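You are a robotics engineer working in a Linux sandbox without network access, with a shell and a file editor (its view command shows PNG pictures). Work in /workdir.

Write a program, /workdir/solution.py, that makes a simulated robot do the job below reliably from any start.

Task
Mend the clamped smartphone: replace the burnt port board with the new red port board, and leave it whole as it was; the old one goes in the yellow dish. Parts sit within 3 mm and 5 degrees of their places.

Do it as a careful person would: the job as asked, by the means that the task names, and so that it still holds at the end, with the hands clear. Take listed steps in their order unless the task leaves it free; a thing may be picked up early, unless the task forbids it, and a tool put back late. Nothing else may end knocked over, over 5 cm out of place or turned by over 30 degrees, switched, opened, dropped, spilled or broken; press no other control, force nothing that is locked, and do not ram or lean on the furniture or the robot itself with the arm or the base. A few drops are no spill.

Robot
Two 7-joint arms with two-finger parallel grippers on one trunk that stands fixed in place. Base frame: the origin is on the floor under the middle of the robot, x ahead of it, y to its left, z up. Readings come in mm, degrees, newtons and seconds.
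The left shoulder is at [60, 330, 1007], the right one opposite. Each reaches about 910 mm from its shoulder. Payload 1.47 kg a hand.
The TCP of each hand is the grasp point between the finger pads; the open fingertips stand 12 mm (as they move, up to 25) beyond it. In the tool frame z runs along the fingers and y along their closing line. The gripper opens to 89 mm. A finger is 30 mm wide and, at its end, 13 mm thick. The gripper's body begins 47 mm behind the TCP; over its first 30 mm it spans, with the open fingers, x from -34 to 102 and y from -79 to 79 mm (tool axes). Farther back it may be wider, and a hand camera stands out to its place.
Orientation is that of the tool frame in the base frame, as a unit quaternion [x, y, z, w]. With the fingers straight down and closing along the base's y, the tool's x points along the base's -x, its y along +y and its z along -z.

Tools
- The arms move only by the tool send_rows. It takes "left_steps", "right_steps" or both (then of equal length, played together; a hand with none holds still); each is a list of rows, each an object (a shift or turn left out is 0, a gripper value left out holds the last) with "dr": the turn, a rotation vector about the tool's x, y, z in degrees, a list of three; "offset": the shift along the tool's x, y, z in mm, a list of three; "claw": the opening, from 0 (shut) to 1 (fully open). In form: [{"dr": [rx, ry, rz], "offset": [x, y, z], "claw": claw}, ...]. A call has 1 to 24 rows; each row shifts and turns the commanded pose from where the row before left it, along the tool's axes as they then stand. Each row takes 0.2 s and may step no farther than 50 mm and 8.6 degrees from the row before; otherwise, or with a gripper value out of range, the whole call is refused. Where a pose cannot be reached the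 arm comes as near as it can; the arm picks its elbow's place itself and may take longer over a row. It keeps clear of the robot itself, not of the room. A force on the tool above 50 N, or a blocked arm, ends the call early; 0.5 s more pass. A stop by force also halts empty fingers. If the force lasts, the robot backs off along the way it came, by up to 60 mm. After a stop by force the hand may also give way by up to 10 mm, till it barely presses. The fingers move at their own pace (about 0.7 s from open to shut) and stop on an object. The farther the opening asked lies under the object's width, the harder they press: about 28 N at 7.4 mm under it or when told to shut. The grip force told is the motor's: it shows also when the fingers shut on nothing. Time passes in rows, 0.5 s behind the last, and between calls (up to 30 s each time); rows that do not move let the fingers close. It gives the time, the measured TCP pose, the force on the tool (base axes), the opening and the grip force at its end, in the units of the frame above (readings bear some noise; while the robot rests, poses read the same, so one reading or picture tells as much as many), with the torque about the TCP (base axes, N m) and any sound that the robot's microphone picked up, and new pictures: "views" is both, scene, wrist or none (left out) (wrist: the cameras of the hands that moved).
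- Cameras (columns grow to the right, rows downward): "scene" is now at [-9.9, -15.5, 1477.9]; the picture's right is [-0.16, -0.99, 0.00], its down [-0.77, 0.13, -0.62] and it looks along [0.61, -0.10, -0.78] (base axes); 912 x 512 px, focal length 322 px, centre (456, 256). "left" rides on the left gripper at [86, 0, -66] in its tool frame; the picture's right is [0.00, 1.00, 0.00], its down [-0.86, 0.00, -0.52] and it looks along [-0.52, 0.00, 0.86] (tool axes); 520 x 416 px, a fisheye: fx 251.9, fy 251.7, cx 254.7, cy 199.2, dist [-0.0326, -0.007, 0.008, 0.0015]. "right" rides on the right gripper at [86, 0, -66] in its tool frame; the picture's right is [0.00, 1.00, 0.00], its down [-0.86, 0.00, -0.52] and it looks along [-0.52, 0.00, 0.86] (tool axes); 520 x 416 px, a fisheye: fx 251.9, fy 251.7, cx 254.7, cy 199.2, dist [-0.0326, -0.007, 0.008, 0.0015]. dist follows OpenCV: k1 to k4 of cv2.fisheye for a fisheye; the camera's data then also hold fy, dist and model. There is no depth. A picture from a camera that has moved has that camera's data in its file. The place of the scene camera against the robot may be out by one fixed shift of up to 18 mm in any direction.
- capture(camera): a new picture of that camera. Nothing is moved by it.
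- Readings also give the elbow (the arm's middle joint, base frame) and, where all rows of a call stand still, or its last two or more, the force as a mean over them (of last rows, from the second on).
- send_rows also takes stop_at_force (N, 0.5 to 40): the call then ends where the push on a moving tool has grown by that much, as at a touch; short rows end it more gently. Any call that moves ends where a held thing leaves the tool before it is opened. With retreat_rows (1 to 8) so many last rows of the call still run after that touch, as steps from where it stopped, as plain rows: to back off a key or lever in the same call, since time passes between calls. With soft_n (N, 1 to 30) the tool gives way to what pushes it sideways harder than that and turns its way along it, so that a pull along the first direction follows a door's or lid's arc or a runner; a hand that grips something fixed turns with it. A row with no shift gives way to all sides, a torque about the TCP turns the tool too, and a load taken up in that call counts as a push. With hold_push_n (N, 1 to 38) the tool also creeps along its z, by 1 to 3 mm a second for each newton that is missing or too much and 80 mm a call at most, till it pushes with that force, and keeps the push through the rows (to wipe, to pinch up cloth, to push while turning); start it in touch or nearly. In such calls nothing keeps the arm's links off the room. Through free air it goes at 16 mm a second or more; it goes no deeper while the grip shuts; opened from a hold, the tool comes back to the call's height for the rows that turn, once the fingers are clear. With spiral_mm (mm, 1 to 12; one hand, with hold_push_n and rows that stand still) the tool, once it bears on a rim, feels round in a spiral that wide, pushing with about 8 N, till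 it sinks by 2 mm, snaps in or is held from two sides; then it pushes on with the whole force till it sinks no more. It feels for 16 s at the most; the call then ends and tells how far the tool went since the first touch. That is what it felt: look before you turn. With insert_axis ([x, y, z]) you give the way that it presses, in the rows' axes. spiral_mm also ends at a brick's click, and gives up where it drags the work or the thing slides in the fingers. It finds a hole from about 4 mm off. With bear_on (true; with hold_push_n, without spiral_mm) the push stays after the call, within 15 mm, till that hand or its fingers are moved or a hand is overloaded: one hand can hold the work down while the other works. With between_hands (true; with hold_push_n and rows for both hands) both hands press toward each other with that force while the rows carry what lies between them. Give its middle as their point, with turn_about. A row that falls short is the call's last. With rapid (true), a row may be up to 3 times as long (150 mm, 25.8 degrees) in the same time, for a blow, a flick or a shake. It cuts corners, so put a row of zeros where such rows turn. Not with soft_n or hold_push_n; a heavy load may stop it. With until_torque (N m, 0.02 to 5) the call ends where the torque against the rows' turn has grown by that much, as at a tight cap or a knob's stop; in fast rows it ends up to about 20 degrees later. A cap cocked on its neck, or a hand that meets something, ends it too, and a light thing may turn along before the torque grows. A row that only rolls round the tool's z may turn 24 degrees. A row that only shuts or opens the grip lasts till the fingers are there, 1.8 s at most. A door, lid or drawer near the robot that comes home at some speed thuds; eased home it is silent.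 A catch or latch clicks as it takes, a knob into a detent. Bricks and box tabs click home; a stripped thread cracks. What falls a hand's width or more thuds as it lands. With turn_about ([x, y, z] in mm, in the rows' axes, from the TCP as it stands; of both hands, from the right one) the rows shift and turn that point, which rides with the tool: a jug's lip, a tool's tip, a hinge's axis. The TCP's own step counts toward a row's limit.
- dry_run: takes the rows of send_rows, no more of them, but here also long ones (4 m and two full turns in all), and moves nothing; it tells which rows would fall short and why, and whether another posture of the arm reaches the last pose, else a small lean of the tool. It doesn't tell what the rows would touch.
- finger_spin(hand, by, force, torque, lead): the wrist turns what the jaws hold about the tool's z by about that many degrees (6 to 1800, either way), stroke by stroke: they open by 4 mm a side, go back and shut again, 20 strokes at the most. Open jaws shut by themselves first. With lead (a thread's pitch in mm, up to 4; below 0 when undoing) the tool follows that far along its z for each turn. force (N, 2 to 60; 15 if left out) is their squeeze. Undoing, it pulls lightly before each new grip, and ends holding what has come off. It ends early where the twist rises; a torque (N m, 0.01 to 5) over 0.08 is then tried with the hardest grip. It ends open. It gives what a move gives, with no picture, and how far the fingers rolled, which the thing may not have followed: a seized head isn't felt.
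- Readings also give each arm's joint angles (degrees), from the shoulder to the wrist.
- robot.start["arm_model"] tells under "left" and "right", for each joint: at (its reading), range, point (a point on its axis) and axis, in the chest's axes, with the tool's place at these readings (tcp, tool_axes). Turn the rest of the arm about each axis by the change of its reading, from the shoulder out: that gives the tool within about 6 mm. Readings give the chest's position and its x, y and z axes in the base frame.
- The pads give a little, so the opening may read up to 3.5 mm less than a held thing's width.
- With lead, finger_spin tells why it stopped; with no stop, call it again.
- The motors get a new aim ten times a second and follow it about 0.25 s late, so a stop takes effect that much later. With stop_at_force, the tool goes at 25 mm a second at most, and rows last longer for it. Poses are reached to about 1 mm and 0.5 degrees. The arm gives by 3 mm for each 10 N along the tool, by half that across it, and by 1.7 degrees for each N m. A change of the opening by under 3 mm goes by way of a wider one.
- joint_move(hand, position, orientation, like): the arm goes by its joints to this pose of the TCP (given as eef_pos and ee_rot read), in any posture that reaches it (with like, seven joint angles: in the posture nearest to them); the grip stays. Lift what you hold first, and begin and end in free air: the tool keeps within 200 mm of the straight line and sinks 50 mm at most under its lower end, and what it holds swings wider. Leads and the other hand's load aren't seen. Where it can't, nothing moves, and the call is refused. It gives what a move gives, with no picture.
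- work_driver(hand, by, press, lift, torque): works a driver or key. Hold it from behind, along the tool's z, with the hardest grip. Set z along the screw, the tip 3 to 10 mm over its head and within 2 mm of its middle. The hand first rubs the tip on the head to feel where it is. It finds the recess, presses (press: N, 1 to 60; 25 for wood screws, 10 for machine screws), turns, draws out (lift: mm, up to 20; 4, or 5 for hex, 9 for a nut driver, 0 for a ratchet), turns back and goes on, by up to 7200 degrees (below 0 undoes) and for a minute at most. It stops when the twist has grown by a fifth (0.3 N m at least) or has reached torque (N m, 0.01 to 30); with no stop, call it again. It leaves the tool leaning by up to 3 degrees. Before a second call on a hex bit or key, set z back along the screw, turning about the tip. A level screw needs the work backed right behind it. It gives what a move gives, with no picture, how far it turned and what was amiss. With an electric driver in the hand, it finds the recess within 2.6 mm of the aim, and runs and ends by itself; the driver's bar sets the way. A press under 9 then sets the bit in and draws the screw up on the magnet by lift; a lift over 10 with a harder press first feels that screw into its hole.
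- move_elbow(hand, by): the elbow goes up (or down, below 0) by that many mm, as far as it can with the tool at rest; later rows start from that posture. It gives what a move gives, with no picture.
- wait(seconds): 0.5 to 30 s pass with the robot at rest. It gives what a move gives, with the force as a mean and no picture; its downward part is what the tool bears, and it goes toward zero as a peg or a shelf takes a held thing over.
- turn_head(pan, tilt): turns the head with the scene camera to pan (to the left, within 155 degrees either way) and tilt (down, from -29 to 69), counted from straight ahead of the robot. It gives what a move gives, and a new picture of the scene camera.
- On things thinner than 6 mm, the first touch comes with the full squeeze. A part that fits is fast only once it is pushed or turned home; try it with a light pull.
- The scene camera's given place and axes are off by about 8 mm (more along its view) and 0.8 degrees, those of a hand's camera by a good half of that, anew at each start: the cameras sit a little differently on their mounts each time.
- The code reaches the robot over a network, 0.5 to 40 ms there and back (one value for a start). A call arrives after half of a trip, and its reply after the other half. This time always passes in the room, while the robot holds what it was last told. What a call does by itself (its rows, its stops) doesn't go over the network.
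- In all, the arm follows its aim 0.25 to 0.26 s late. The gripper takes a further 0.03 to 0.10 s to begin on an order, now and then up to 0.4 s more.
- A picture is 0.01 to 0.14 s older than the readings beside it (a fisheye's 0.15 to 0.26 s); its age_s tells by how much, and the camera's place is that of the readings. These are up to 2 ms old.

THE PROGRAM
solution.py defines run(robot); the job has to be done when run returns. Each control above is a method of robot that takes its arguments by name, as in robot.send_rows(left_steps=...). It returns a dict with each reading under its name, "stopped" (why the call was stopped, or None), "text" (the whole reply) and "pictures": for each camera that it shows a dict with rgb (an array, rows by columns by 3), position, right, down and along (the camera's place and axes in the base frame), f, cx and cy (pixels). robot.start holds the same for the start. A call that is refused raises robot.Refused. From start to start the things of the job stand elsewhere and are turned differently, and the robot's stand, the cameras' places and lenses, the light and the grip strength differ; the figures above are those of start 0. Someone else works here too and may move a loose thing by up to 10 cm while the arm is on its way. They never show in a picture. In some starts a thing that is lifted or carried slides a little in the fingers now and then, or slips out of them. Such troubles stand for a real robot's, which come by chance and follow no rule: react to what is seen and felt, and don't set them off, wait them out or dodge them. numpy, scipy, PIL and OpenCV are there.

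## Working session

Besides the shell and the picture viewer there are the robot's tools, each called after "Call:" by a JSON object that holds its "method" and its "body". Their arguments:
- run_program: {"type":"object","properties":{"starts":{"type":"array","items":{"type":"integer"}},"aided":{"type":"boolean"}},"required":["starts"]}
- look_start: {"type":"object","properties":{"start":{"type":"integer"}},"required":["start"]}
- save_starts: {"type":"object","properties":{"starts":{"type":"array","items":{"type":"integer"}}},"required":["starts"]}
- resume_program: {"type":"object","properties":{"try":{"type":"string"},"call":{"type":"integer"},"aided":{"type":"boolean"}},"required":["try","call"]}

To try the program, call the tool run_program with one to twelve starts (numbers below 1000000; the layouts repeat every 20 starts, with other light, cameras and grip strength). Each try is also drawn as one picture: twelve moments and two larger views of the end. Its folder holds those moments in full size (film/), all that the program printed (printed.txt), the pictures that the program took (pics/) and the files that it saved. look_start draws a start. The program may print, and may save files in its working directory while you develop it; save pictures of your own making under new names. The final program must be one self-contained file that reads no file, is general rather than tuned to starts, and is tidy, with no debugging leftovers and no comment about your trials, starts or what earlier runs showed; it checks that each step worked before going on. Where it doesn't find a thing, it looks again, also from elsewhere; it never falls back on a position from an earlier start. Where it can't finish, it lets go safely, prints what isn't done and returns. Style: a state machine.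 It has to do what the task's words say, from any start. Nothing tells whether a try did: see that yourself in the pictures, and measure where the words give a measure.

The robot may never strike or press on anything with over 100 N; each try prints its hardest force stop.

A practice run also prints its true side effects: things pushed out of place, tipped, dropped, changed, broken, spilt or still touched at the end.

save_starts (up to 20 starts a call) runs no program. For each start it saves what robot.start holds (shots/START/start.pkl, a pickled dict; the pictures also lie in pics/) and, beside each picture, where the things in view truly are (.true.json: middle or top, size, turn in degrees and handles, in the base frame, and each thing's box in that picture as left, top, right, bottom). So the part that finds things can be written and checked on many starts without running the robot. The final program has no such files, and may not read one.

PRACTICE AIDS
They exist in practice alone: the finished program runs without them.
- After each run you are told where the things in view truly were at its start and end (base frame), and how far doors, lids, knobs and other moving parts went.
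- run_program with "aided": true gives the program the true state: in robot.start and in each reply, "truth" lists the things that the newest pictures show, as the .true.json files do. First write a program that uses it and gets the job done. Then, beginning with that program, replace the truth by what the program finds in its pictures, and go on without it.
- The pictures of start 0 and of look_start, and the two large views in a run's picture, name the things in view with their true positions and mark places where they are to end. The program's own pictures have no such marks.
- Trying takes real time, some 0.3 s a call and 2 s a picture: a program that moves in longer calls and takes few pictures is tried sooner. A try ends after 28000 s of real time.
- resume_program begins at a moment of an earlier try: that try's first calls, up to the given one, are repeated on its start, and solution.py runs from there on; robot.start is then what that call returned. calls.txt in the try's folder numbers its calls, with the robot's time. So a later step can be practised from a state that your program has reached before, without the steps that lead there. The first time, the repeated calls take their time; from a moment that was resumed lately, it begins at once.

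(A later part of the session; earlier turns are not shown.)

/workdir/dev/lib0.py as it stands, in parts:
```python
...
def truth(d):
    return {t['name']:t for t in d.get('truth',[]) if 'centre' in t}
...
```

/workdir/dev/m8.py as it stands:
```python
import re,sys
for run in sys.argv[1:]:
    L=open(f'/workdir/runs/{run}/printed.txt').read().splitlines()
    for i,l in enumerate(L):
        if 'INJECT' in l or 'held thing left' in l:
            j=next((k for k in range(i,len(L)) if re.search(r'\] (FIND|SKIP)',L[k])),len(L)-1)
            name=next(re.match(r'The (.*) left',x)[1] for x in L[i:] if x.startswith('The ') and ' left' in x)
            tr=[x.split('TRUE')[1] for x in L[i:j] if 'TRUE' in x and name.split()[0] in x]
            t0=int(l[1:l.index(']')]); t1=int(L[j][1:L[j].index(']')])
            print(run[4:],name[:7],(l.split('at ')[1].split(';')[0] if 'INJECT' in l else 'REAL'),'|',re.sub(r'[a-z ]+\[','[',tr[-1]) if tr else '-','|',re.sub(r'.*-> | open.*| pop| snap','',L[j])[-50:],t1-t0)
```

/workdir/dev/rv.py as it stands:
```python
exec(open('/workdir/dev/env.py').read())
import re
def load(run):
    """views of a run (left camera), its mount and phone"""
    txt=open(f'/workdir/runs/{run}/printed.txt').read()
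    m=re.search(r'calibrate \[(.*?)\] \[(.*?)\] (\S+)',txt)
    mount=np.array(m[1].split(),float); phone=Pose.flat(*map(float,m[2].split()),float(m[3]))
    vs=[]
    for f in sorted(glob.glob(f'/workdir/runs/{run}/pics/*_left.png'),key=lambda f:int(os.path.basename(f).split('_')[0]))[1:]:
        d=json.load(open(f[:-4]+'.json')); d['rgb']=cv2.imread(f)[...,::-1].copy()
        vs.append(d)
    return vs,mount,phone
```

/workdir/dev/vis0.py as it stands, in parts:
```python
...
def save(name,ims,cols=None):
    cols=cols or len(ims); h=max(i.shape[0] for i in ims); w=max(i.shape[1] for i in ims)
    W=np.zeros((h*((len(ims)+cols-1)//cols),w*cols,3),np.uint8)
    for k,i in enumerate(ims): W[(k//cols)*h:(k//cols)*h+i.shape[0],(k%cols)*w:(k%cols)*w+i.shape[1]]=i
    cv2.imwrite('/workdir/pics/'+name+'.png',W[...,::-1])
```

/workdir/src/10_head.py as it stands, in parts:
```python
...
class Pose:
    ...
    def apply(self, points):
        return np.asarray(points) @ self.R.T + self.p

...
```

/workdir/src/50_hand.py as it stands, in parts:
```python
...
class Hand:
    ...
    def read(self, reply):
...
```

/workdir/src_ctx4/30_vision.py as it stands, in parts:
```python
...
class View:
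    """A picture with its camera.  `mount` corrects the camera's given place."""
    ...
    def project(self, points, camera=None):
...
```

Call:
{"method": "run_program", "body": {"starts": [1,17,18,5,7,9], "aided": true}}

```text
start 1: the program ran to its end; ended at 362 s after 225 calls; force stops 0; side effects: none; picture: runs/030_start1/film.png
truly, at the start (base frame, mm): red port board middle [711.0, 97.0, 794.0], turned -64.0 degrees; back shell middle [601.0, 149.0, 807.0], turned -45.0 degrees; yellow dish top [757.0, -28.0, 784.0], turned -45.0 degrees
truly, at the end (base frame, mm): red port board middle [711.0, 97.0, 794.0], turned -64.0 degrees; speaker module middle [535.0, 143.0, 796.0], turned -60.0 degrees; pouch battery middle [517.0, 218.0, 783.0], turned -45.0 degrees; aerial frame middle [566.0, 271.0, 783.0], turned -44.0 degrees; back shell middle [469.0, 319.0, 784.0], turned -46.0 degrees; burnt port board middle [566.0, 114.0, 805.0], turned -45.0 degrees; yellow dish top [757.0, -28.0, 784.0], turned -45.0 degrees; board rest middle [711.0, 97.0, 786.0], turned -64.0 degrees; felt cleaning pad middle [693.0, 326.0, 788.0]; white parts tray middle [799.0, 234.0, 790.0], turned -45.0 degrees; yellow dish middle [757.0, -28.0, 791.0], turned -45.0 degrees; steel tweezers middle [874.0, 187.0, 784.0], turned 50.0 degrees; tweezer leg middle [862.0, 177.0, 784.0], turned to -0.0 degrees (shut 0.0, open 4.0); precision screwdriver middle [937.0, 153.0, 788.0], turned 39.0 degrees; charging board middle [951.0, 48.0, 788.0], turned -37.0 degrees; red scrap tray middle [905.0, 368.0, 800.0], turned -45.0 degrees
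truly, parts that move: tweezer leg turns from 0 (shut) to 4 (open) degrees: -0 at the start, -0 to -0 on the way, -0 at the end
,23.4;-0.0) s0.97 v1.00 pic 38
[239] FIND speaker -> GRIP (-0.2,-48.7,23.4;-0.0)  open 3 q [50. 27.]
[242]    fit grip SPEAKER 1 3 (-0.5,-48.9,23.4;-0.4) s0.96 v1.00 pic 39
[244]    feel lower_beside 2.5 False tips [ -0.47 -49.36  25.17] part  w 59.8
[251]    close 43.0 w 53.4 gf 26.3 tip 0.98 fz -0.2
[252]     heard: pop
[252] GRIP speaker -> PARK (-0.5,-48.9,23.4;-0.4) pop open 4 
[253]    INJECT drop at (-23.7,-53.5,35.8;-0.4 t0.2)
[254]       TRUE speaker module [-43. -50.  16.] -15 32
The speaker left the fingers.
[259]    fit inspect SPEAKER 1 4 (-16.0,-56.9,41.1;-6.0) s0.23 v1.00 pic 40
[259]    candidates ['(-41.9,-51.5,12.9;-13.6 t16.6)'] pic 40
[263]    fit inspect SPEAKER 2 4 (-42.3,-51.3,11.5;-13.5 t16.6) s0.48 v1.00 pic 41
[263]    fit inspect SPEAKER 2 6 (-42.3,-51.2,10.9;-14.4 t24.6) s0.58 v1.00 pic 41
[266]    candidates ['(-43.8,-50.9,7.4;-16.2 t6.6)'] pic 42
[273]    fit inspect SPEAKER 1 4 (-43.0,-50.5,6.5;-11.8 t6.6) s0.63 v1.00 pic 43
[273]    candidates ['(-42.0,-50.2,7.4;-13.9 t24.0)'] pic 43
[277]    fit inspect SPEAKER 2 4 (-41.7,-50.6,10.8;-13.7 t24.0) s0.54 v1.00 pic 44
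[277]    fit inspect SPEAKER 2 6 (-41.5,-50.1,10.6;-14.5 t30.7) s0.63 v1.00 pic 44
[280]    candidates ['(-45.1,-52.3,2.7;-19.8 t11.2)'] pic 45
[287]    fit inspect SPEAKER 1 4 (-42.8,-50.4,5.3;-12.2 t11.2) s0.61 v1.00 pic 46
[287]    candidates ['(-41.7,-50.3,8.6;-14.1 t26.7)'] pic 46
[291]    fit inspect SPEAKER 2 4 (-41.5,-50.5,10.4;-14.4 t26.7) s0.56 v1.00 pic 47
[291]    fit inspect SPEAKER 2 6 (-41.5,-50.0,10.6;-14.5 t30.4) s0.64 v1.00 pic 47
[294]    candidates [] pic 48
[301]    candidates ['(-46.0,-49.6,14.3;-13.4)'] pic 49
[307]    fit inspect SPEAKER 1 4 (-43.6,-50.2,4.3;-11.7) s0.60 v1.00 pic 50
[307]    candidates ['(-42.1,-50.4,7.3;-13.9 t23.7)'] pic 50
[311]    fit inspect SPEAKER 2 4 (-42.0,-50.9,11.4;-13.8 t23.7) s0.58 v1.00 pic 51
[311]    fit inspect SPEAKER 2 6 (-42.2,-51.0,11.0;-14.0 t24.7) s0.54 v1.00 pic 51
[317]    unfold [46.9, 19.4, -34.0, 91.7, 11.3, 72.3, -124.1]
[322]    candidates [] pic 52
[327]    candidates [] pic 53
[334]    candidates [] pic 54
[341]    candidates [] pic 55
[350]    unfold [49.9, 20.5, -37.9, 91.3, 13.1, 72.7, -125.1]
[354]    candidates [] pic 56
Giving up: the speaker was not found
Not done: park the speaker.
Not done: discard the burnt port board.
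Not done: insert the red port board.
Not done: insert the speaker.
Not done: insert the battery.
Not done: insert the aerial frame.
Not done: insert the back shell.

start 17: the program ran to its end; ended at 193 s after 117 calls; force stops 0; side effects: none; picture: runs/030_start17/film.png
truly, at the start (base frame, mm): red port board middle [511.0, -30.0, 794.0], turned -40.0 degrees; back shell middle [460.0, 78.0, 807.0], turned -45.0 degrees; yellow dish top [615.0, -99.0, 784.0], turned -45.0 degrees; felt cleaning pad middle [552.0, 255.0, 788.0]; board rest middle [511.0, -30.0, 786.0], turned -40.0 degrees; white parts tray middle [658.0, 163.0, 790.0], turned -45.0 degrees; yellow dish middle [615.0, -99.0, 791.0], turned -45.0 degrees; steel tweezers middle [733.0, 116.0, 784.0], turned 50.0 degrees; tweezer leg middle [720.0, 106.0, 784.0], turned to -0.0 degrees (shut 0.0, open 4.0)
truly, at the end (base frame, mm): red port board middle [511.0, -30.0, 794.0], turned -40.0 degrees; speaker module middle [425.0, 44.0, 806.0], turned -45.0 degrees; pouch battery middle [455.0, 73.0, 807.0], turned -45.0 degrees; aerial frame middle [463.0, 145.0, 795.0], turned -49.0 degrees; back shell middle [330.0, 249.0, 784.0], turned -45.0 degrees; yellow dish top [615.0, -99.0, 784.0], turned -45.0 degrees; board rest middle [511.0, -30.0, 786.0], turned -40.0 degrees; yellow dish middle [615.0, -99.0, 791.0], turned -45.0 degrees; white parts tray middle [658.0, 163.0, 790.0], turned -45.0 degrees; steel tweezers middle [733.0, 116.0, 784.0], turned 50.0 degrees; felt cleaning pad middle [552.0, 255.0, 788.0]; charging board middle [810.0, -23.0, 788.0], turned -37.0 degrees; fitted battery middle [842.0, 19.0, 788.0], turned -37.0 degrees; open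 phone middle [849.0, 28.0, 787.0], turned -37.0 degrees; red scrap tray middle [764.0, 297.0, 800.0], turned -45.0 degrees; rubber work mat middle [887.0, -4.0, 781.0], turned -45.0 degrees
truly, parts that move: tweezer leg turns from 0 (shut) to 4 (open) degrees: -0 at the start, -0 to -0 on the way, -0 at the end; left brown drawer slides from 0 (shut) to 340 (open) mm: 0 at the start, 0 to 0 on the way, 0 at the end
,2.5,29.4;89.6) s0.86 v1.00 pic 18
[87]    feel lower_beside 2.5 False tips [-19.74   2.54  32.34] part  w 66.8
[88]    close 50.0 w 59.9 gf 23.5 tip 1.44 fz 0.6
[90] GRIP back shell -> PARK (-19.1,2.5,29.4;89.6) pop open 1 
[99]    feel park 2.0 True tips [-212.23   30.6     2.39] part (-212.2,29.9,1.0;0.1 t0.1) w 59.9
[100] PARK back shell -> FIND (-212.2,29.9,1.0;0.1 t0.1) pop open 1 
[103]    fit inspect SHELL 1 4 (-212.6,29.1,-0.5;0.4) s0.92 v0.85 pic 19
[106]    fit inspect SHELL 2 4 (-212.5,28.7,0.3;0.4) s0.93 v0.92 pic 20
[106]    fit inspect SHELL 2 6 (-212.5,28.6,0.2;0.4 t0.4) s0.92 v0.92 pic 20
[106]    fit inspect SHELL 2 3 (-212.5,28.9,0.0;0.4) s0.88 v0.92 pic 20
[106] FIND back shell -> NEXT (-212.5,28.9,0.0;0.4) pop open 1 q [ 75. -48.]
[113]    unfold [59.5, 19.4, -32.6, 91.5, 10.9, 72.3, -110.0]
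[116]    fit inspect AERIAL 1 4 (0.3,41.0,23.2;0.0) s0.96 v1.00 pic 21
[118]    fit inspect AERIAL 2 4 (0.3,41.0,23.3;0.0) s0.97 v1.00 pic 22
[118]    fit inspect AERIAL 2 6 (0.3,41.0,23.3;0.1 t0.4) s0.97 v1.00 pic 22
[118]    fit inspect AERIAL 2 3 (0.3,41.0,23.4;0.0) s0.97 v1.00 pic 22
[118] FIND aerial frame -> GRIP (0.3,41.0,23.4;0.0)  open 1 q [57. 14.]
[120]    fit grip AERIAL 1 3 (0.1,41.0,23.4;-0.1) s0.97 v1.00 pic 23
[123]    feel lower_beside 2.5 False tips [ 2.08 41.38 25.89] part  w 59.9
[128]    close 43.0 w 52.8 gf 24.9 tip 1.29 fz 0.3
[129]     heard: pop
[129] GRIP aerial frame -> PARK (0.1,41.0,23.4;-0.1) pop open 2 
[130]    INJECT drop at (-36.0,48.1,35.2;-0.1)
[131]       TRUE aerial frame [-45.  50.  15.] -4 29
The aerial frame left the fingers.
[136]    fit inspect AERIAL 1 4 (-21.1,44.8,24.3;9.2) s0.19 v1.00 pic 24
[136]    candidates ['(-43.5,49.3,15.5;-1.9 t15.4)'] pic 24
[140]    fit inspect AERIAL 2 4 (-43.6,49.2,15.2;-1.2 t15.4) s0.43 v1.00 pic 25
[140]    fit inspect AERIAL 2 6 (-43.7,49.3,15.1;-1.3 t15.0) s0.43 v1.00 pic 25
[143]    candidates [] pic 26
[148]    candidates [] pic 27
[154]    candidates [] pic 28
[160]    candidates [] pic 29
[165]    candidates [] pic 30
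[171]    candidates [] pic 31
[176]    candidates [] pic 32
[182]    candidates [] pic 33
[187]    candidates [] pic 34
Giving up: the aerial frame was not found
Not done: park the aerial frame.
Not done: park the battery.
Not done: park the speaker.
Not done: discard the burnt port board.
Not done: insert the red port board.
Not done: insert the speaker.
Not done: insert the battery.
Not done: insert the aerial frame.
Not done: insert the back shell.

start 18: the program ran to its end; ended at 245 s after 150 calls; force stops 0; side effects: none; picture: runs/030_start18/film.png
truly, at the start (base frame, mm): red port board middle [640.0, 3.0, 794.0], turned -41.0 degrees; back shell middle [566.0, 113.0, 807.0], turned -45.0 degrees; yellow dish top [721.0, -63.0, 784.0], turned -45.0 degrees; felt cleaning pad middle [657.0, 290.0, 788.0]; board rest middle [640.0, 3.0, 786.0], turned -41.0 degrees
truly, at the end (base frame, mm): red port board middle [640.0, 3.0, 794.0], turned -41.0 degrees; speaker module middle [531.0, 79.0, 806.0], turned -45.0 degrees; pouch battery middle [508.0, 155.0, 788.0], turned -42.0 degrees; aerial frame middle [538.0, 220.0, 783.0], turned -39.0 degrees; back shell middle [437.0, 284.0, 784.0], turned -45.0 degrees; yellow dish top [721.0, -63.0, 784.0], turned -45.0 degrees; board rest middle [640.0, 3.0, 786.0], turned -41.0 degrees; felt cleaning pad middle [657.0, 290.0, 788.0]; white parts tray middle [764.0, 198.0, 790.0], turned -45.0 degrees; yellow dish middle [721.0, -63.0, 791.0], turned -45.0 degrees; steel tweezers middle [839.0, 151.0, 784.0], turned 50.0 degrees; tweezer leg middle [826.0, 142.0, 784.0], turned to -0.0 degrees (shut 0.0, open 4.0); precision screwdriver middle [902.0, 118.0, 788.0],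 turned 39.0 degrees; charging board middle [916.0, 12.0, 788.0], turned -37.0 degrees; red scrap tray middle [870.0, 333.0, 800.0], turned -45.0 degrees; fitted battery middle [948.0, 55.0, 788.0], turned -37.0 degrees
truly, parts that move: tweezer leg turns from 0 (shut) to 4 (open) degrees: -0 at the start, -0 to -0 on the way, -0 at the end
IND aerial frame -> GRIP (-0.0,41.2,23.4;0.0)  open 1 q [47. 30.]
[143]    fit grip AERIAL 1 3 (-0.1,41.3,23.4;-0.1) s0.98 v1.00 pic 24
[146]    feel lower_beside 2.5 False tips [-0.48 41.58 26.43] part  w 60.1
[150]    close 43.0 w 52.4 gf 26.6 tip 1.51 fz -0.5
[151]     heard: pop
[151] GRIP aerial frame -> PARK (-0.1,41.3,23.4;-0.1) pop open 2 
[153]    INJECT drop at (-93.6,58.5,35.4;-0.1 t0.3)
The aerial frame left the fingers.
[159]    fit inspect AERIAL 1 4 (-47.2,49.0,15.5;2.8) s0.20 v1.00 pic 25
[159]    candidates ['(-95.6,55.7,-0.1;6.0)'] pic 25
[163]    fit inspect AERIAL 2 4 (-95.6,55.7,-0.3;6.0) s0.97 v1.00 pic 26
[163]    fit inspect AERIAL 2 6 (-95.6,55.6,-0.2;6.1 t0.9) s0.97 v1.00 pic 26
[163]    fit inspect AERIAL 2 3 (-95.6,55.6,0.0;6.0) s0.95 v1.00 pic 26
[163] FIND aerial frame -> NEXT (-95.6,55.6,0.0;6.0) pop open 2 q [48. 17.]
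[165]    fit inspect BATTERY 1 4 (-0.2,-6.9,23.5;0.0) s1.00 v0.76 pic 27
[168]    fit inspect BATTERY 2 4 (-0.2,-6.9,23.4;0.2) s0.97 v0.88 pic 28
[168]    fit inspect BATTERY 2 6 (-0.2,-6.9,23.4;0.2 t0.2) s0.97 v0.88 pic 28
[168]    fit inspect BATTERY 2 3 (-0.2,-6.9,23.4;0.2) s0.97 v0.88 pic 28
[168] FIND battery -> GRIP (-0.2,-6.9,23.4;0.2)  open 2 q [53. 27.]
[170]    fit grip BATTERY 1 3 (-0.1,-7.2,23.4;0.2) s0.97 v1.00 pic 29
[173]    feel lower_beside 2.5 False tips [-0.19 -7.26 26.51] part  w 52.4
[174]    close 36.0 w 46.0 gf 26.0 tip 2.18 fz 0.2
[176]     heard: pop
[176] GRIP battery -> PARK (-0.1,-7.2,23.4;0.2) pop open 3 
[177]    INJECT drop at (-69.9,-10.9,35.1;0.3 t0.3)
[178]       TRUE pouch battery [-71. -11.   7.] 3 13
The battery left the fingers.
[183]    fit inspect BATTERY 1 4 (-37.4,-7.0,23.4;0.7) s0.21 v0.84 pic 30
[183]    candidates ['(-71.5,-12.9,-2.6;3.7 t6.5)'] pic 30
[187]    fit inspect BATTERY 2 4 (-71.3,-12.8,-2.2;3.5 t6.5) s0.38 v0.96 pic 31
[187]    fit inspect BATTERY 2 6 (-71.1,-12.8,-2.3;3.1 t7.2) s0.41 v0.96 pic 31
[191]    candidates [] pic 32
[195]    candidates [] pic 33
[201]    candidates [] pic 34
[208]    candidates [] pic 35
[214]    candidates [] pic 36
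[220]    candidates [] pic 37
[226]    candidates [] pic 38
[232]    candidates [] pic 39
[238]    candidates [] pic 40
Giving up: the battery was not found
Not done: park the battery.
Not done: park the speaker.
Not done: discard the burnt port board.
Not done: insert the red port board.
Not done: insert the speaker.
Not done: insert the battery.
Not done: insert the aerial frame.
Not done: insert the back shell.

start 5: the program ran to its end; ended at 784 s after 562 calls; force stops 0; side effects: none; picture: runs/030_start5/film.png
truly, at the start (base frame, mm): red port board middle [580.0, -6.0, 794.0], turned -27.0 degrees; back shell middle [495.0, 43.0, 807.0], turned -45.0 degrees; yellow dish top [651.0, -134.0, 784.0], turned -45.0 degrees; felt cleaning pad middle [587.0, 220.0, 788.0]; board rest middle [580.0, -6.0, 786.0], turned -27.0 degrees; yellow dish middle [651.0, -134.0, 791.0], turned -45.0 degrees; white parts tray middle [693.0, 128.0, 790.0], turned -45.0 degrees
truly, at the end (base frame, mm): back shell middle [495.0, 43.0, 807.0], turned -45.0 degrees; burnt port board middle [651.0, -134.0, 786.0], turned -36.0 degrees; yellow dish top [650.0, -134.0, 784.0], turned -45.0 degrees; board rest middle [580.0, -6.0, 786.0], turned -27.0 degrees; white parts tray middle [693.0, 128.0, 790.0], turned -45.0 degrees; yellow dish middle [650.0, -134.0, 791.0], turned -45.0 degrees; felt cleaning pad middle [587.0, 220.0, 788.0]; tweezer leg middle [756.0, 71.0, 784.0], turned to -0.0 degrees (shut 0.0, open 4.0); precision screwdriver middle [831.0, 47.0, 788.0], turned 39.0 degrees; charging board middle [845.0, -59.0, 788.0], turned -37.0 degrees; fitted battery middle [877.0, -16.0, 788.0], turned -37.0 degrees; red scrap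 tray middle [799.0, 262.0, 800.0], turned -45.0 degrees; open phone middle [884.0, -7.0, 787.0], turned -37.0 degrees
truly, parts that move: tweezer leg turns from 0 (shut) to 4 (open) degrees: -0 at the start, -0 to -0 on the way, -0 at the end; left brown drawer slides from 0 (shut) to 340 (open) mm: 0 at the start, 0 to 0 on the way, 0 at the end
ps [ 0.09 41.15 29.18] part  w 0.4
[703] PRESS aerial frame -> NEXT (0.0,41.1,23.4;-0.3) snap open 1 
[707]    fit inspect SHELL 1 4 (-212.3,29.4,-0.4;-1.2) s0.95 v0.85 pic 103
[709]    fit inspect SHELL 2 4 (-212.3,29.2,-0.2;-1.2) s0.94 v0.93 pic 104
[709]    fit inspect SHELL 2 6 (-212.3,29.5,-0.1;-1.2 t0.5) s0.92 v0.93 pic 104
[709]    fit inspect SHELL 2 3 (-212.3,29.0,0.0;-1.2) s0.94 v0.93 pic 104
[709] FIND back shell -> GRIP (-212.3,29.0,0.0;-1.2)  open 1 q [ 52. -18.]
[713]    fit grip SHELL 1 3 (-212.2,29.6,0.0;-1.1) s0.84 v1.00 pic 105
[716]    feel lower_beside 2.5 False tips [-212.94   29.31    3.68] part  w 67.0
[720]    close 50.0 w 60.1 gf 21.4 tip 1.62 fz 1.0
[721] GRIP back shell -> INSERT (-212.2,29.6,0.0;-1.1)  open 1 
[726]    INJECT drop at (-160.7,22.3,36.6;89.7 t0.3)
The back shell left the fingers.
[734]    fit inspect SHELL 1 4 (-182.9,25.6,0.0;-1.1) s0.00 v0.00 pic 106
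[734]    candidates ['(-160.8,21.8,-0.4;90.5)'] pic 106
[738]    fit inspect SHELL 2 4 (-160.9,21.8,-0.1;90.5) s0.95 v1.00 pic 107
[738]    fit inspect SHELL 2 6 (-160.8,21.8,-0.1;90.5 t0.4) s0.97 v1.00 pic 107
[738]    fit inspect SHELL 2 3 (-160.8,21.8,0.0;90.5) s0.95 v1.00 pic 107
[738] FIND back shell -> GRIP (-160.8,21.8,0.0;90.5)  open 1 q [44. -7.]
[744]    fit grip SHELL 1 3 (-160.7,21.8,0.0;90.5) s0.84 v1.00 pic 108
[747]    feel lower_beside 2.5 False tips [-160.88   21.6     2.81] part  w 66.7
[757]    close 50.0 w 60.2 gf 22.0 tip 1.25 fz 0.0
[758] GRIP back shell -> INSERT (-160.7,21.8,0.0;90.5)  open 1 
[766]    fit measure_hold SHELL 1 3 (-0.9,-0.5,39.9;-0.1 t0.1) s0.72 v0.96 pic 109
[766]    fit measure_hold SHELL 1 4 (-0.8,-2.0,41.0;-0.2 t0.1) s0.79 v0.95 pic 109
[766]    hold change [-0.9   0.09  0.   -0.   -0.    0.03] True
[770]     heard: snap
[770]    feel insert 2.0 True tips [ 0.37  0.5  23.65] part (-0.2,0.1,22.4;-0.1) w 60.2
[772] INSERT back shell -> FIND (-0.2,0.1,22.4;-0.1) snap open 0 
[775]    fit inspect SHELL 1 4 (-0.2,-0.2,23.0;-0.1) s0.92 v0.85 pic 110
[777]    fit inspect SHELL 2 4 (-0.2,-0.3,23.0;-0.0) s0.94 v0.92 pic 111
[777]    fit inspect SHELL 2 6 (-0.2,-0.3,23.1;-0.0 t0.2) s0.94 v0.92 pic 111
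[777]    fit inspect SHELL 2 3 (-0.2,-0.1,22.6;0.0) s0.89 v0.92 pic 111
[777] FIND back shell -> PRESS (-0.2,-0.1,22.6;0.0) snap open 0 q [31. 18.]
[781]    feel press 3.0 True tips [-0.39  1.18 30.59] part  w 0.2
[782] PRESS back shell -> NEXT (-0.2,-0.1,22.6;0.0) snap open 0 
The phone is mended and the burnt board lies in the dish.

start 7: the program ran to its end; ended at 992 s after 695 calls; force stops 0; side effects: none; picture: runs/030_start7/film.png
truly, at the start (base frame, mm): red port board middle [552.0, 43.0, 794.0], turned -28.0 degrees; back shell middle [495.0, 113.0, 807.0], turned -45.0 degrees; yellow dish top [651.0, -63.0, 784.0], turned -45.0 degrees; board rest middle [552.0, 43.0, 786.0], turned -28.0 degrees; yellow dish middle [651.0, -63.0, 791.0], turned -45.0 degrees; felt cleaning pad middle [587.0, 290.0, 788.0]; white parts tray middle [693.0, 198.0, 790.0], turned -45.0 degrees
truly, at the end (base frame, mm): back shell middle [495.0, 113.0, 807.0], turned -45.0 degrees; burnt port board middle [652.0, -64.0, 786.0], turned -32.0 degrees; yellow dish top [651.0, -63.0, 784.0], turned -45.0 degrees; board rest middle [553.0, 43.0, 786.0], turned -27.0 degrees; yellow dish middle [651.0, -63.0, 791.0], turned -45.0 degrees; white parts tray middle [693.0, 198.0, 790.0], turned -45.0 degrees; tweezer leg middle [756.0, 141.0, 784.0], turned to -0.0 degrees (shut 0.0, open 4.0); felt cleaning pad middle [587.0, 290.0, 788.0]; precision screwdriver middle [831.0, 118.0, 788.0], turned 39.0 degrees; charging board middle [845.0, 12.0, 788.0], turned -37.0 degrees; fitted battery middle [877.0, 55.0, 788.0], turned -37.0 degrees; open phone middle [884.0, 64.0, 787.0], turned -37.0 degrees; red scrap tray middle [799.0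, 333.0, 800.0], turned -45.0 degrees; rubber work mat middle [923.0, 32.0, 781.0], turned -45.0 degrees
truly, parts that move: tweezer leg turns from 0 (shut) to 4 (open) degrees: -0 at the start, -0 to -0 on the way, -0 at the end; left brown drawer slides from 0 (shut) to 340 (open) mm: 0 at the start, 0 to 0 on the way, 0 at the end
0.3,41.1,23.4;0.5) snap open 1 
[916]    fit inspect SHELL 1 4 (-213.3,28.3,-1.9;-0.5) s0.94 v0.86 pic 125
[918]    fit inspect SHELL 2 4 (-212.7,27.5,-0.0;-0.3) s0.94 v0.93 pic 126
[918]    fit inspect SHELL 2 6 (-212.7,27.4,0.1;-0.2 t0.2) s0.93 v0.93 pic 126
[918]    fit inspect SHELL 2 3 (-212.7,27.4,0.0;-0.3) s0.94 v0.93 pic 126
[918] FIND back shell -> GRIP (-212.7,27.4,0.0;-0.3)  open 1 q [ 33. -21.]
[922]    fit grip SHELL 1 3 (-213.1,27.1,0.0;-0.3) s0.97 v1.00 pic 127
[926]    feel lower_beside 2.5 False tips [-213.37   27.39    3.39] part  w 66.6
[927]    close 50.0 w 59.8 gf 25.5 tip 1.88 fz -0.8
[928] GRIP back shell -> INSERT (-213.1,27.1,0.0;-0.3)  open 1 
[933]    INJECT drop at (-145.4,17.6,36.7;89.8 t0.2)
The back shell left the fingers.
[941]    fit inspect SHELL 1 4 (-178.1,22.0,0.5;-0.5) s0.09 v0.86 pic 128
[941]    candidates ['(-145.6,14.9,-0.5;89.5)'] pic 128
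[945]    fit inspect SHELL 2 4 (-145.6,15.1,-0.0;89.6) s0.89 v1.00 pic 129
[945]    fit inspect SHELL 2 6 (-145.6,15.0,-0.0;89.7 t0.8) s0.91 v1.00 pic 129
[945]    fit inspect SHELL 2 3 (-145.6,15.1,0.0;89.6) s0.87 v1.00 pic 129
[945] FIND back shell -> GRIP (-145.6,15.1,0.0;89.6)  open 1 q [28. -9.]
[953]    unfold [54.7, 19.5, -33.8, 91.6, 11.3, 72.3, -115.9]
[959]    fit grip SHELL 1 3 (-145.7,15.8,0.0;89.7) s0.93 v1.00 pic 130
[962]    feel lower_beside 2.5 False tips [-145.22   15.27    3.34] part  w 66.8
[963]    close 50.0 w 60.1 gf 26.4 tip 1.63 fz 0.8
[965] GRIP back shell -> INSERT (-145.7,15.8,0.0;89.7)  open 1 
[972]    fit measure_hold SHELL 1 3 (-1.1,-0.1,40.0;-0.2 t0.2) s0.87 v0.94 pic 131
[972]    fit measure_hold SHELL 1 4 (-1.1,-0.3,40.2;-0.3 t0.2) s0.88 v0.94 pic 131
[972]    hold change [-0.27 -0.48 -0.    0.   -0.   -0.12] True
[976]     heard: snap
[976]    feel insert 2.0 True tips [-0.18 -0.35 24.23] part (0.0,-0.4,22.6;-0.2 t0.1) w 60.1
[978] INSERT back shell -> FIND (0.0,-0.4,22.6;-0.2 t0.1) snap open 0 
[981]    fit inspect SHELL 1 4 (-0.7,0.5,21.5;-0.5) s0.85 v0.84 pic 132
[983]    fit inspect SHELL 2 4 (-0.2,-0.1,22.7;-0.3) s0.85 v0.92 pic 133
[983]    fit inspect SHELL 2 6 (-0.4,0.0,22.3;-0.4 t0.5) s0.80 v0.92 pic 133
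[983]    fit inspect SHELL 2 3 (-0.2,0.0,22.6;-0.3) s0.84 v0.92 pic 133
[983] FIND back shell -> PRESS (-0.2,0.0,22.6;-0.3) snap open 0 q [45. 13.]
[987]    feel press 3.0 True tips [-0.05  0.6  31.11] part  w 0.0
[988] PRESS back shell -> NEXT (-0.2,0.0,22.6;-0.3) snap open 0 
The phone is mended and the burnt board lies in the dish.

start 9: the program ran to its end; ended at 263 s after 159 calls; force stops 0; side effects: none; picture: runs/030_start9/film.png
truly, at the start (base frame, mm): red port board middle [647.0, 14.0, 794.0], turned -23.0 degrees; back shell middle [530.0, 78.0, 807.0], turned -45.0 degrees; yellow dish top [686.0, -99.0, 784.0], turned -45.0 degrees; felt cleaning pad middle [622.0, 255.0, 788.0]; board rest middle [647.0, 14.0, 786.0], turned -23.0 degrees; yellow dish middle [686.0, -99.0, 791.0], turned -45.0 degrees
truly, at the end (base frame, mm): red port board middle [647.0, 14.0, 794.0], turned -23.0 degrees; speaker module middle [496.0, 44.0, 806.0], turned -45.0 degrees; pouch battery middle [491.0, 106.0, 795.0], turned -45.0 degrees; aerial frame middle [496.0, 202.0, 783.0], turned -44.0 degrees; back shell middle [402.0, 249.0, 784.0], turned -45.0 degrees; yellow dish top [686.0, -99.0, 784.0], turned -45.0 degrees; board rest middle [647.0, 14.0, 786.0], turned -23.0 degrees; felt cleaning pad middle [622.0, 255.0, 788.0]; white parts tray middle [728.0, 163.0, 790.0], turned -45.0 degrees; yellow dish middle [686.0, -99.0, 791.0], turned -45.0 degrees; steel tweezers middle [804.0, 116.0, 784.0], turned 50.0 degrees; tweezer leg middle [791.0, 106.0, 784.0], turned to -0.0 degrees (shut 0.0, open 4.0); precision screwdriver middle [867.0, 82.0, 788.0], turned 39.0 degrees; charging board middle [880.0, -23.0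, 788.0], turned -37.0 degrees; fitted battery middle [912.0, 19.0, 788.0], turned -37.0 degrees; red scrap tray middle [834.0, 297.0, 800.0], turned -45.0 degrees
truly, parts that move: tweezer leg turns from 0 (shut) to 4 (open) degrees: -0 at the start, -0 to -0 on the way, -0 at the end; left brown drawer slides from 0 (shut) to 340 (open) mm: 0 at the start, 0 to 0 on the way, 0 at the end
  50.4   46.65] part (-60.3,50.4,40.9;-18.1 t11.4) w 34.4
[153] RESCUE aerial frame -> PARK (-59.4,51.5,5.4;-18.3 t11.5) pop open 2 
[155]       TRUE aerial frame [-112.   63.   24.] 1 11
[157]       TRUE aerial frame [-112.   63.    8.] 1 10
[157]    feel park 2.0 True tips [-106.7    63.7    10.45] part (-110.2,62.5,-0.6;-0.3 t0.2) w 34.4
[158]       TRUE aerial frame [-112.   63.    3.] 1 0
[159] PARK aerial frame -> FIND (-110.2,62.5,-0.6;-0.3 t0.2) pop open 2 
[164]    fit inspect AERIAL 1 4 (-111.2,63.5,-0.1;1.5) s0.97 v1.00 pic 25
[166]    fit inspect AERIAL 2 4 (-111.2,63.5,-0.1;1.5) s0.97 v1.00 pic 26
[166]    fit inspect AERIAL 2 6 (-111.2,63.4,-0.1;1.4 t1.3) s0.97 v1.00 pic 26
[166]    fit inspect AERIAL 2 3 (-111.2,63.5,0.0;1.5) s0.96 v1.00 pic 26
[166] FIND aerial frame -> NEXT (-111.2,63.5,0.0;1.5) pop open 2 q [51.  9.]
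[168]    fit inspect BATTERY 1 4 (-0.2,-7.4,23.7;-0.1) s1.00 v0.85 pic 27
[170]    fit inspect BATTERY 2 4 (-0.2,-7.3,24.0;-0.0) s1.00 v0.93 pic 28
[170]    fit inspect BATTERY 2 6 (-0.2,-7.3,24.0;0.0 t0.3) s0.99 v0.93 pic 28
[170]    fit inspect BATTERY 2 3 (-0.2,-7.2,23.4;-0.0) s0.88 v0.93 pic 28
[170] FIND battery -> GRIP (-0.2,-7.2,23.4;-0.0)  open 2 q [57. 24.]
[173]    fit grip BATTERY 1 3 (-0.3,-7.0,23.4;0.1) s0.79 v1.00 pic 29
[176]    feel lower_beside 2.5 False tips [-0.14 -6.48 26.81] part  w 53.0
[180]    close 36.0 w 45.9 gf 25.5 tip 1.97 fz 1.8
[181]     heard: pop
[181] GRIP battery -> PARK (-0.3,-7.0,23.4;0.1) pop open 3 
[182]    INJECT drop at (-38.6,-8.5,36.3;0.1 t0.4)
[184]       TRUE pouch battery [-48.  -8.  15.] 0 33
The battery left the fingers.
[188]    fit inspect BATTERY 1 4 (-23.3,-10.0,24.0;5.9) s0.24 v0.83 pic 30
[188]    candidates [] pic 30
[193]    candidates [] pic 31
[198]    candidates [] pic 32
[204]    candidates [] pic 33
[210]    candidates ['(-42.5,-7.9,11.0;0.0 t0.6)'] pic 34
[218]    fit inspect BATTERY 1 4 (-44.9,-10.6,-0.4;0.0 t0.6) s0.45 v1.00 pic 35
[218]    candidates [] pic 35
[224]    candidates [] pic 36
[235]    unfold [54.7, 19.0, -31.7, 91.8, 10.5, 72.0, -113.8]
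[238]    candidates [] pic 37
[245]    candidates [] pic 38
[251]    candidates [] pic 39
[256]    candidates [] pic 40
Giving up: the battery was not found
Not done: park the battery.
Not done: park the speaker.
Not done: discard the burnt port board.
Not done: insert the red port board.
Not done: insert the speaker.
Not done: insert the battery.
Not done: insert the aerial frame.
Not done: insert the back shell.
```

```bash
cd /workdir; cat > dev/m13.py <<'E'
exec(open('/workdir/dev/rv.py').read())
ims=[]
for run,ks,c in (('030_start1',(40,41,43,44),(-43,-50,16)),('030_start17',(24,25,26,27),(-45,50,15)),('030_start18',(30,31,32,33),(-71,-11,7)),('030_start9',(30,31,34,35),(-48,-8,15))):
    vs,mount,phone=load(run)
    for k in ks:
        v=View(vs[k-2],89,mount); q=v.project(phone.apply(np.array(c,float))); s=380/150
        M=np.array([[s,0,190-q[0]*s],[0,s,190-q[1]*s]]); ims.append(cv2.warpAffine(vs[k-2]['rgb'],M,(380,380),flags=cv2.INTER_CUBIC))
save('m13',ims,4)
E
python3 dev/m13.py; python3 dev/m8.py 030_start5 030_start7 | cut -c1-140
```

```text
start5 back sh (-19.6,1.6,36.3 | [-46.  -5.  24.] 84 18 | RESCUE (-45.3,-4.1,19.9;83.8 t17.9) 48
start5 aerial  (-90.2,57.1,36.7 | - | NEXT (-94.6,55.4,0.0;0.8) 10
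start5 battery (-54.8,-8.2,37.2 | [-56.  -8.  10.] 0 18 | RESCUE (-56.1,-8.1,7.1;-0.1 t17.6)  10
start5 speaker (-36.6,-58.6,35.6 | [-38. -53.  16.] -21 31 | RESCUE (-38.2,-53.7,14.0;-21.2 t30.6) 10
start5 burnt p (83.4,-40.7,36.0 | - | GRIP (84.1,-40.2,0.0;4.3) 15
start5 red por (12.2,-40.2,36.8 | - | GRIP (11.7,-38.7,24.8;-3.5)  10
start5 speaker (-34.7,-62.6,36.0 | [-47. -63.   9.] -31 14 | RESCUE (-46.3,-62.3,5.8;-31.2 t14.9)  11
start5 battery (-77.4,-18.1,36.4 | - | RESCUE (-74.4,-17.0,0.0;-1.1)  10
start5 aerial  (-25.8,44.8,36.2 | [-41.  60.  18.] 18 31 | RESCUE (-39.8,60.7,12.6;17.0 t27.5)  25
start5 back sh (-160.7,22.3,36.6 | - | GRIP (-160.8,21.8,0.0;90.5)  12
start7 back sh REAL | - | GRIP (-0.8,-2.4,29.7;74.3) 10
start7 back sh (-45.0,4.3,35.5 | [-56.   7.  24.] 93 18 | RESCUE (-54.6,5.3,19.6;92.7 t18.1) 24
start7 aerial  (-60.3,52.5,37.2 | [-61.  52.   8.] -1 11 | RESCUE (-60.4,52.4,4.9;-1.0 t11.0) 9
start7 battery (-72.2,-8.6,38.0 | - | RESCUE (-71.7,-8.4,0.0;0.0) 10
start7 speaker (-64.1,-62.0,36.3 | [-60. -70.   8.] 37 11 | RESCUE (-59.7,-69.6,4.8;37.1 t11.3) 10
start7 burnt p (38.7,-60.9,36.0 | - | RESCUE (37.8,-56.3,12.0;55.2) 14
start7 red por (19.0,-39.9,36.2 | - | GRIP (18.4,-41.0,24.7;-6.5)  8
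start7 speaker (-24.1,-54.6,37.1 | [-38. -58.  16.] -5 32 | RESCUE (-37.4,-58.6,14.3;-4.8 t32.0)  10
start7 battery (-76.9,-10.8,35.9 | - | RESCUE (-72.0,-10.2,0.0;-0.4)  11
start7 aerial  (-66.3,53.0,37.0 | [-66.  55.   8.] 1 11 | RESCUE (-64.8,53.9,4.8;0.6 t10.9)  10
start7 back sh (-145.4,17.6,36.7 | - | GRIP (-145.6,15.1,0.0;89.6)  12
```

View /workdir/pics/m13.png

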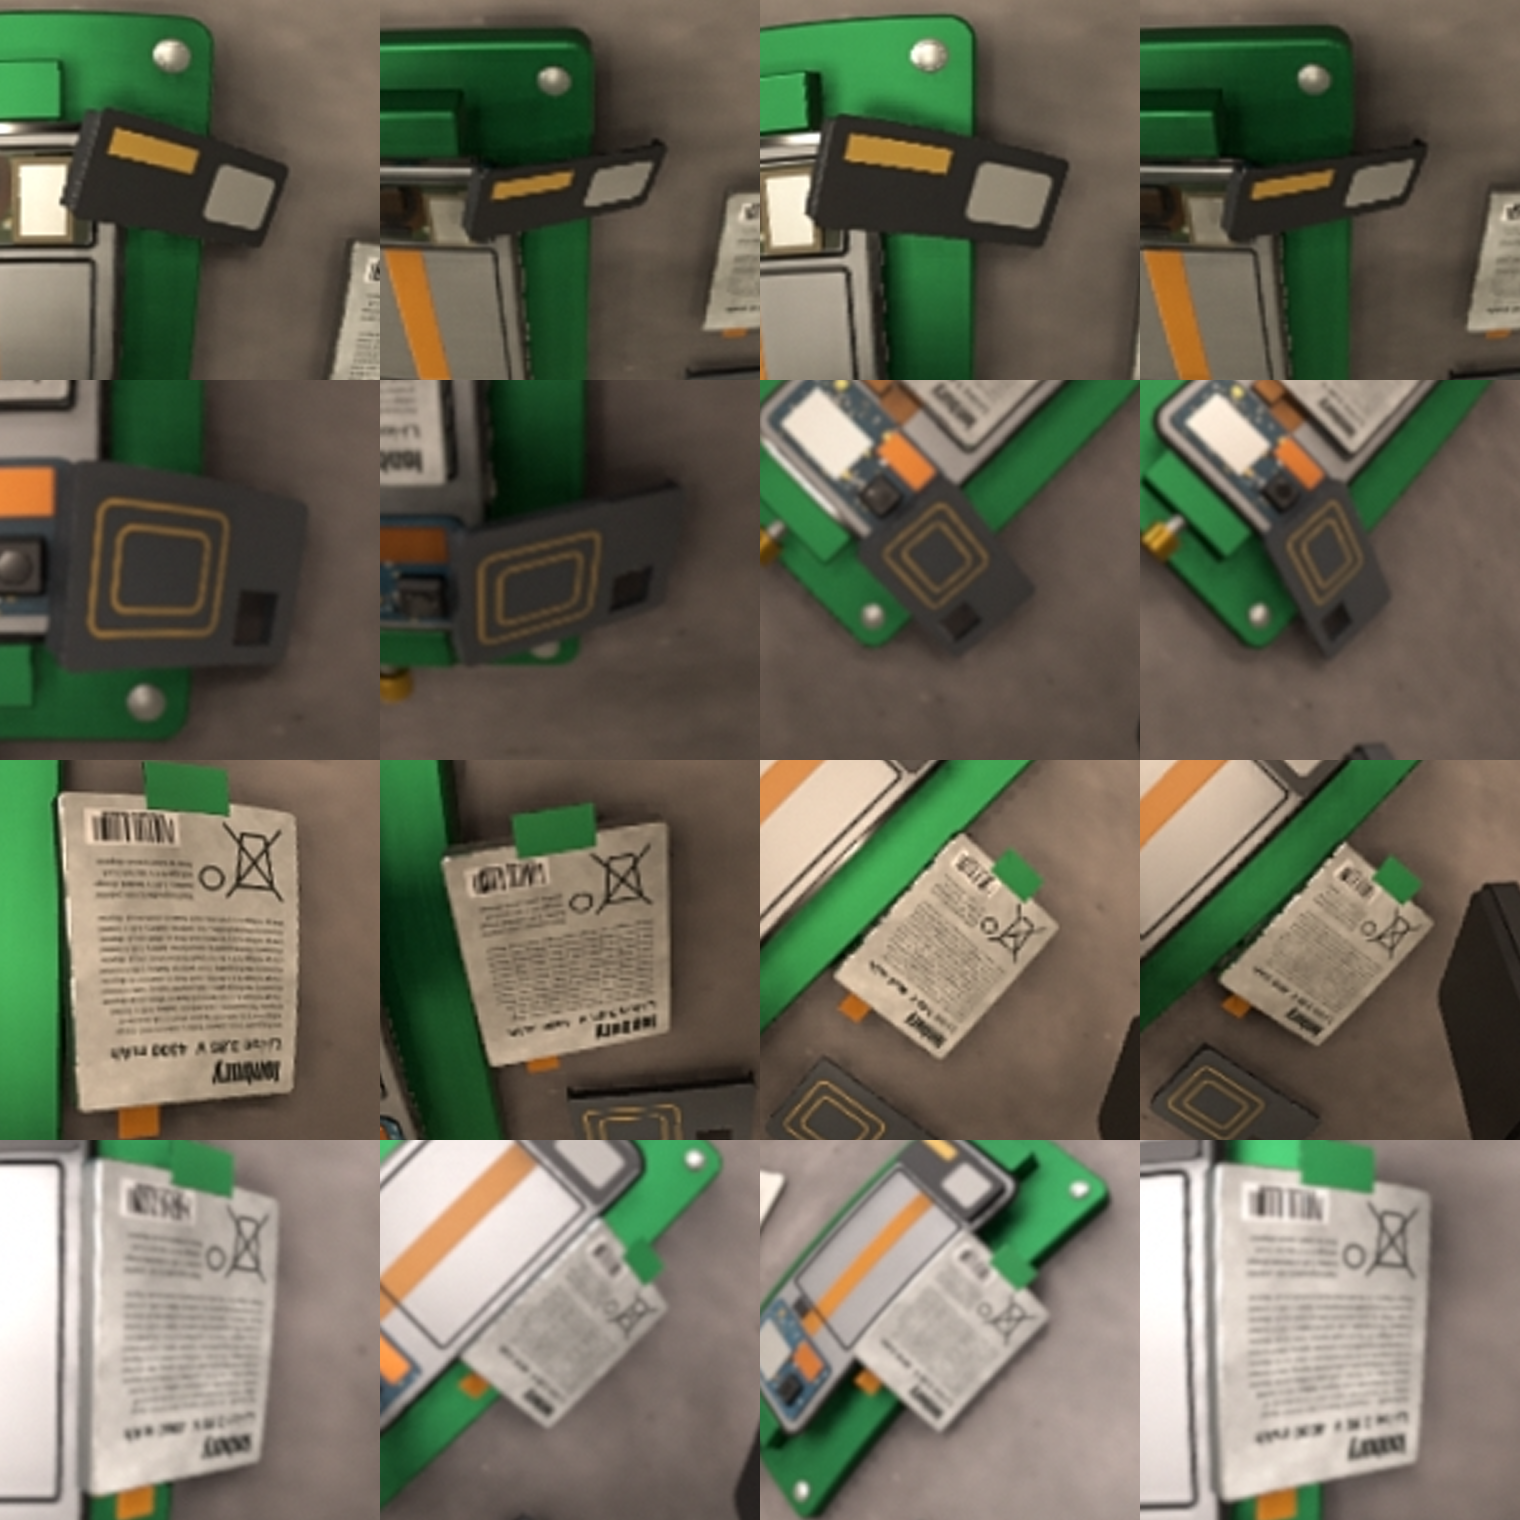

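```bash
cd /workdir; nproc; ls runs/030_start1/pics | head -5; cat > dev/cases.py <<'E'
# leaning parts with their truth: (run, part key, centre, yaw, tilt, [(pic, kind)])
import re,glob,pickle,os
KEY={'back':'SHELL','aerial':'AERIAL','pouch':'BATTERY','battery':'BATTERY','speaker':'SPEAKER','burnt':'OLD_BOARD','red':'NEW_BOARD'}
out=[]
for d in sorted(glob.glob('/workdir/runs/029_*')+glob.glob('/workdir/runs/03*')):
    L=open(d+'/printed.txt').read().splitlines(); cur=None; truth={}
    for i,l in enumerate(L):
        if 'INJECT' in l or 'held thing left' in l: truth={}
        m=re.search(r'TRUE (\w+)[a-z ]* \[(.*?)\] (\S+) (\S+)',l)
        if m and m[1] in KEY: truth[KEY[m[1]]]=(list(map(float,m[2].split())),float(m[3]),float(m[4]))
        m=re.match(r'The (\w+).* left the fingers',l)
        if m: cur=dict(run=os.path.basename(d),shape=KEY[m[1]],pics={},pairs=[])
        if cur is None: continue
        m=re.search(r'fit inspect (\w+) (\d) 4 .* pic (\d+)',l)
        if m and m[1]==cur['shape']:
            if m[2]=='1': cur['pics'][int(m[3])]='close'
            else: cur['pairs'].append((int(m[3])-1,int(m[3])))
        m=re.search(r'candidates.* pic (\d+)',l)
        if m: cur['pics'].setdefault(int(m[1]),'over')
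        if re.search(r'\] (FIND|SKIP)|Giving up',l):
            if cur['shape'] in truth: cur['truth']=truth[cur['shape']]; out.append(cur)
            cur=None
pickle.dump(out,open('/workdir/dev/cases.pkl','wb')); print(len(out),sum(len(c['pics']) for c in out),sum(len(c['pairs']) for c in out))
E
python3 dev/cases.py
```

```text
2
000_left.json
000_left.png
000_right.json
000_right.png
000_scene.json
40 118 52
```

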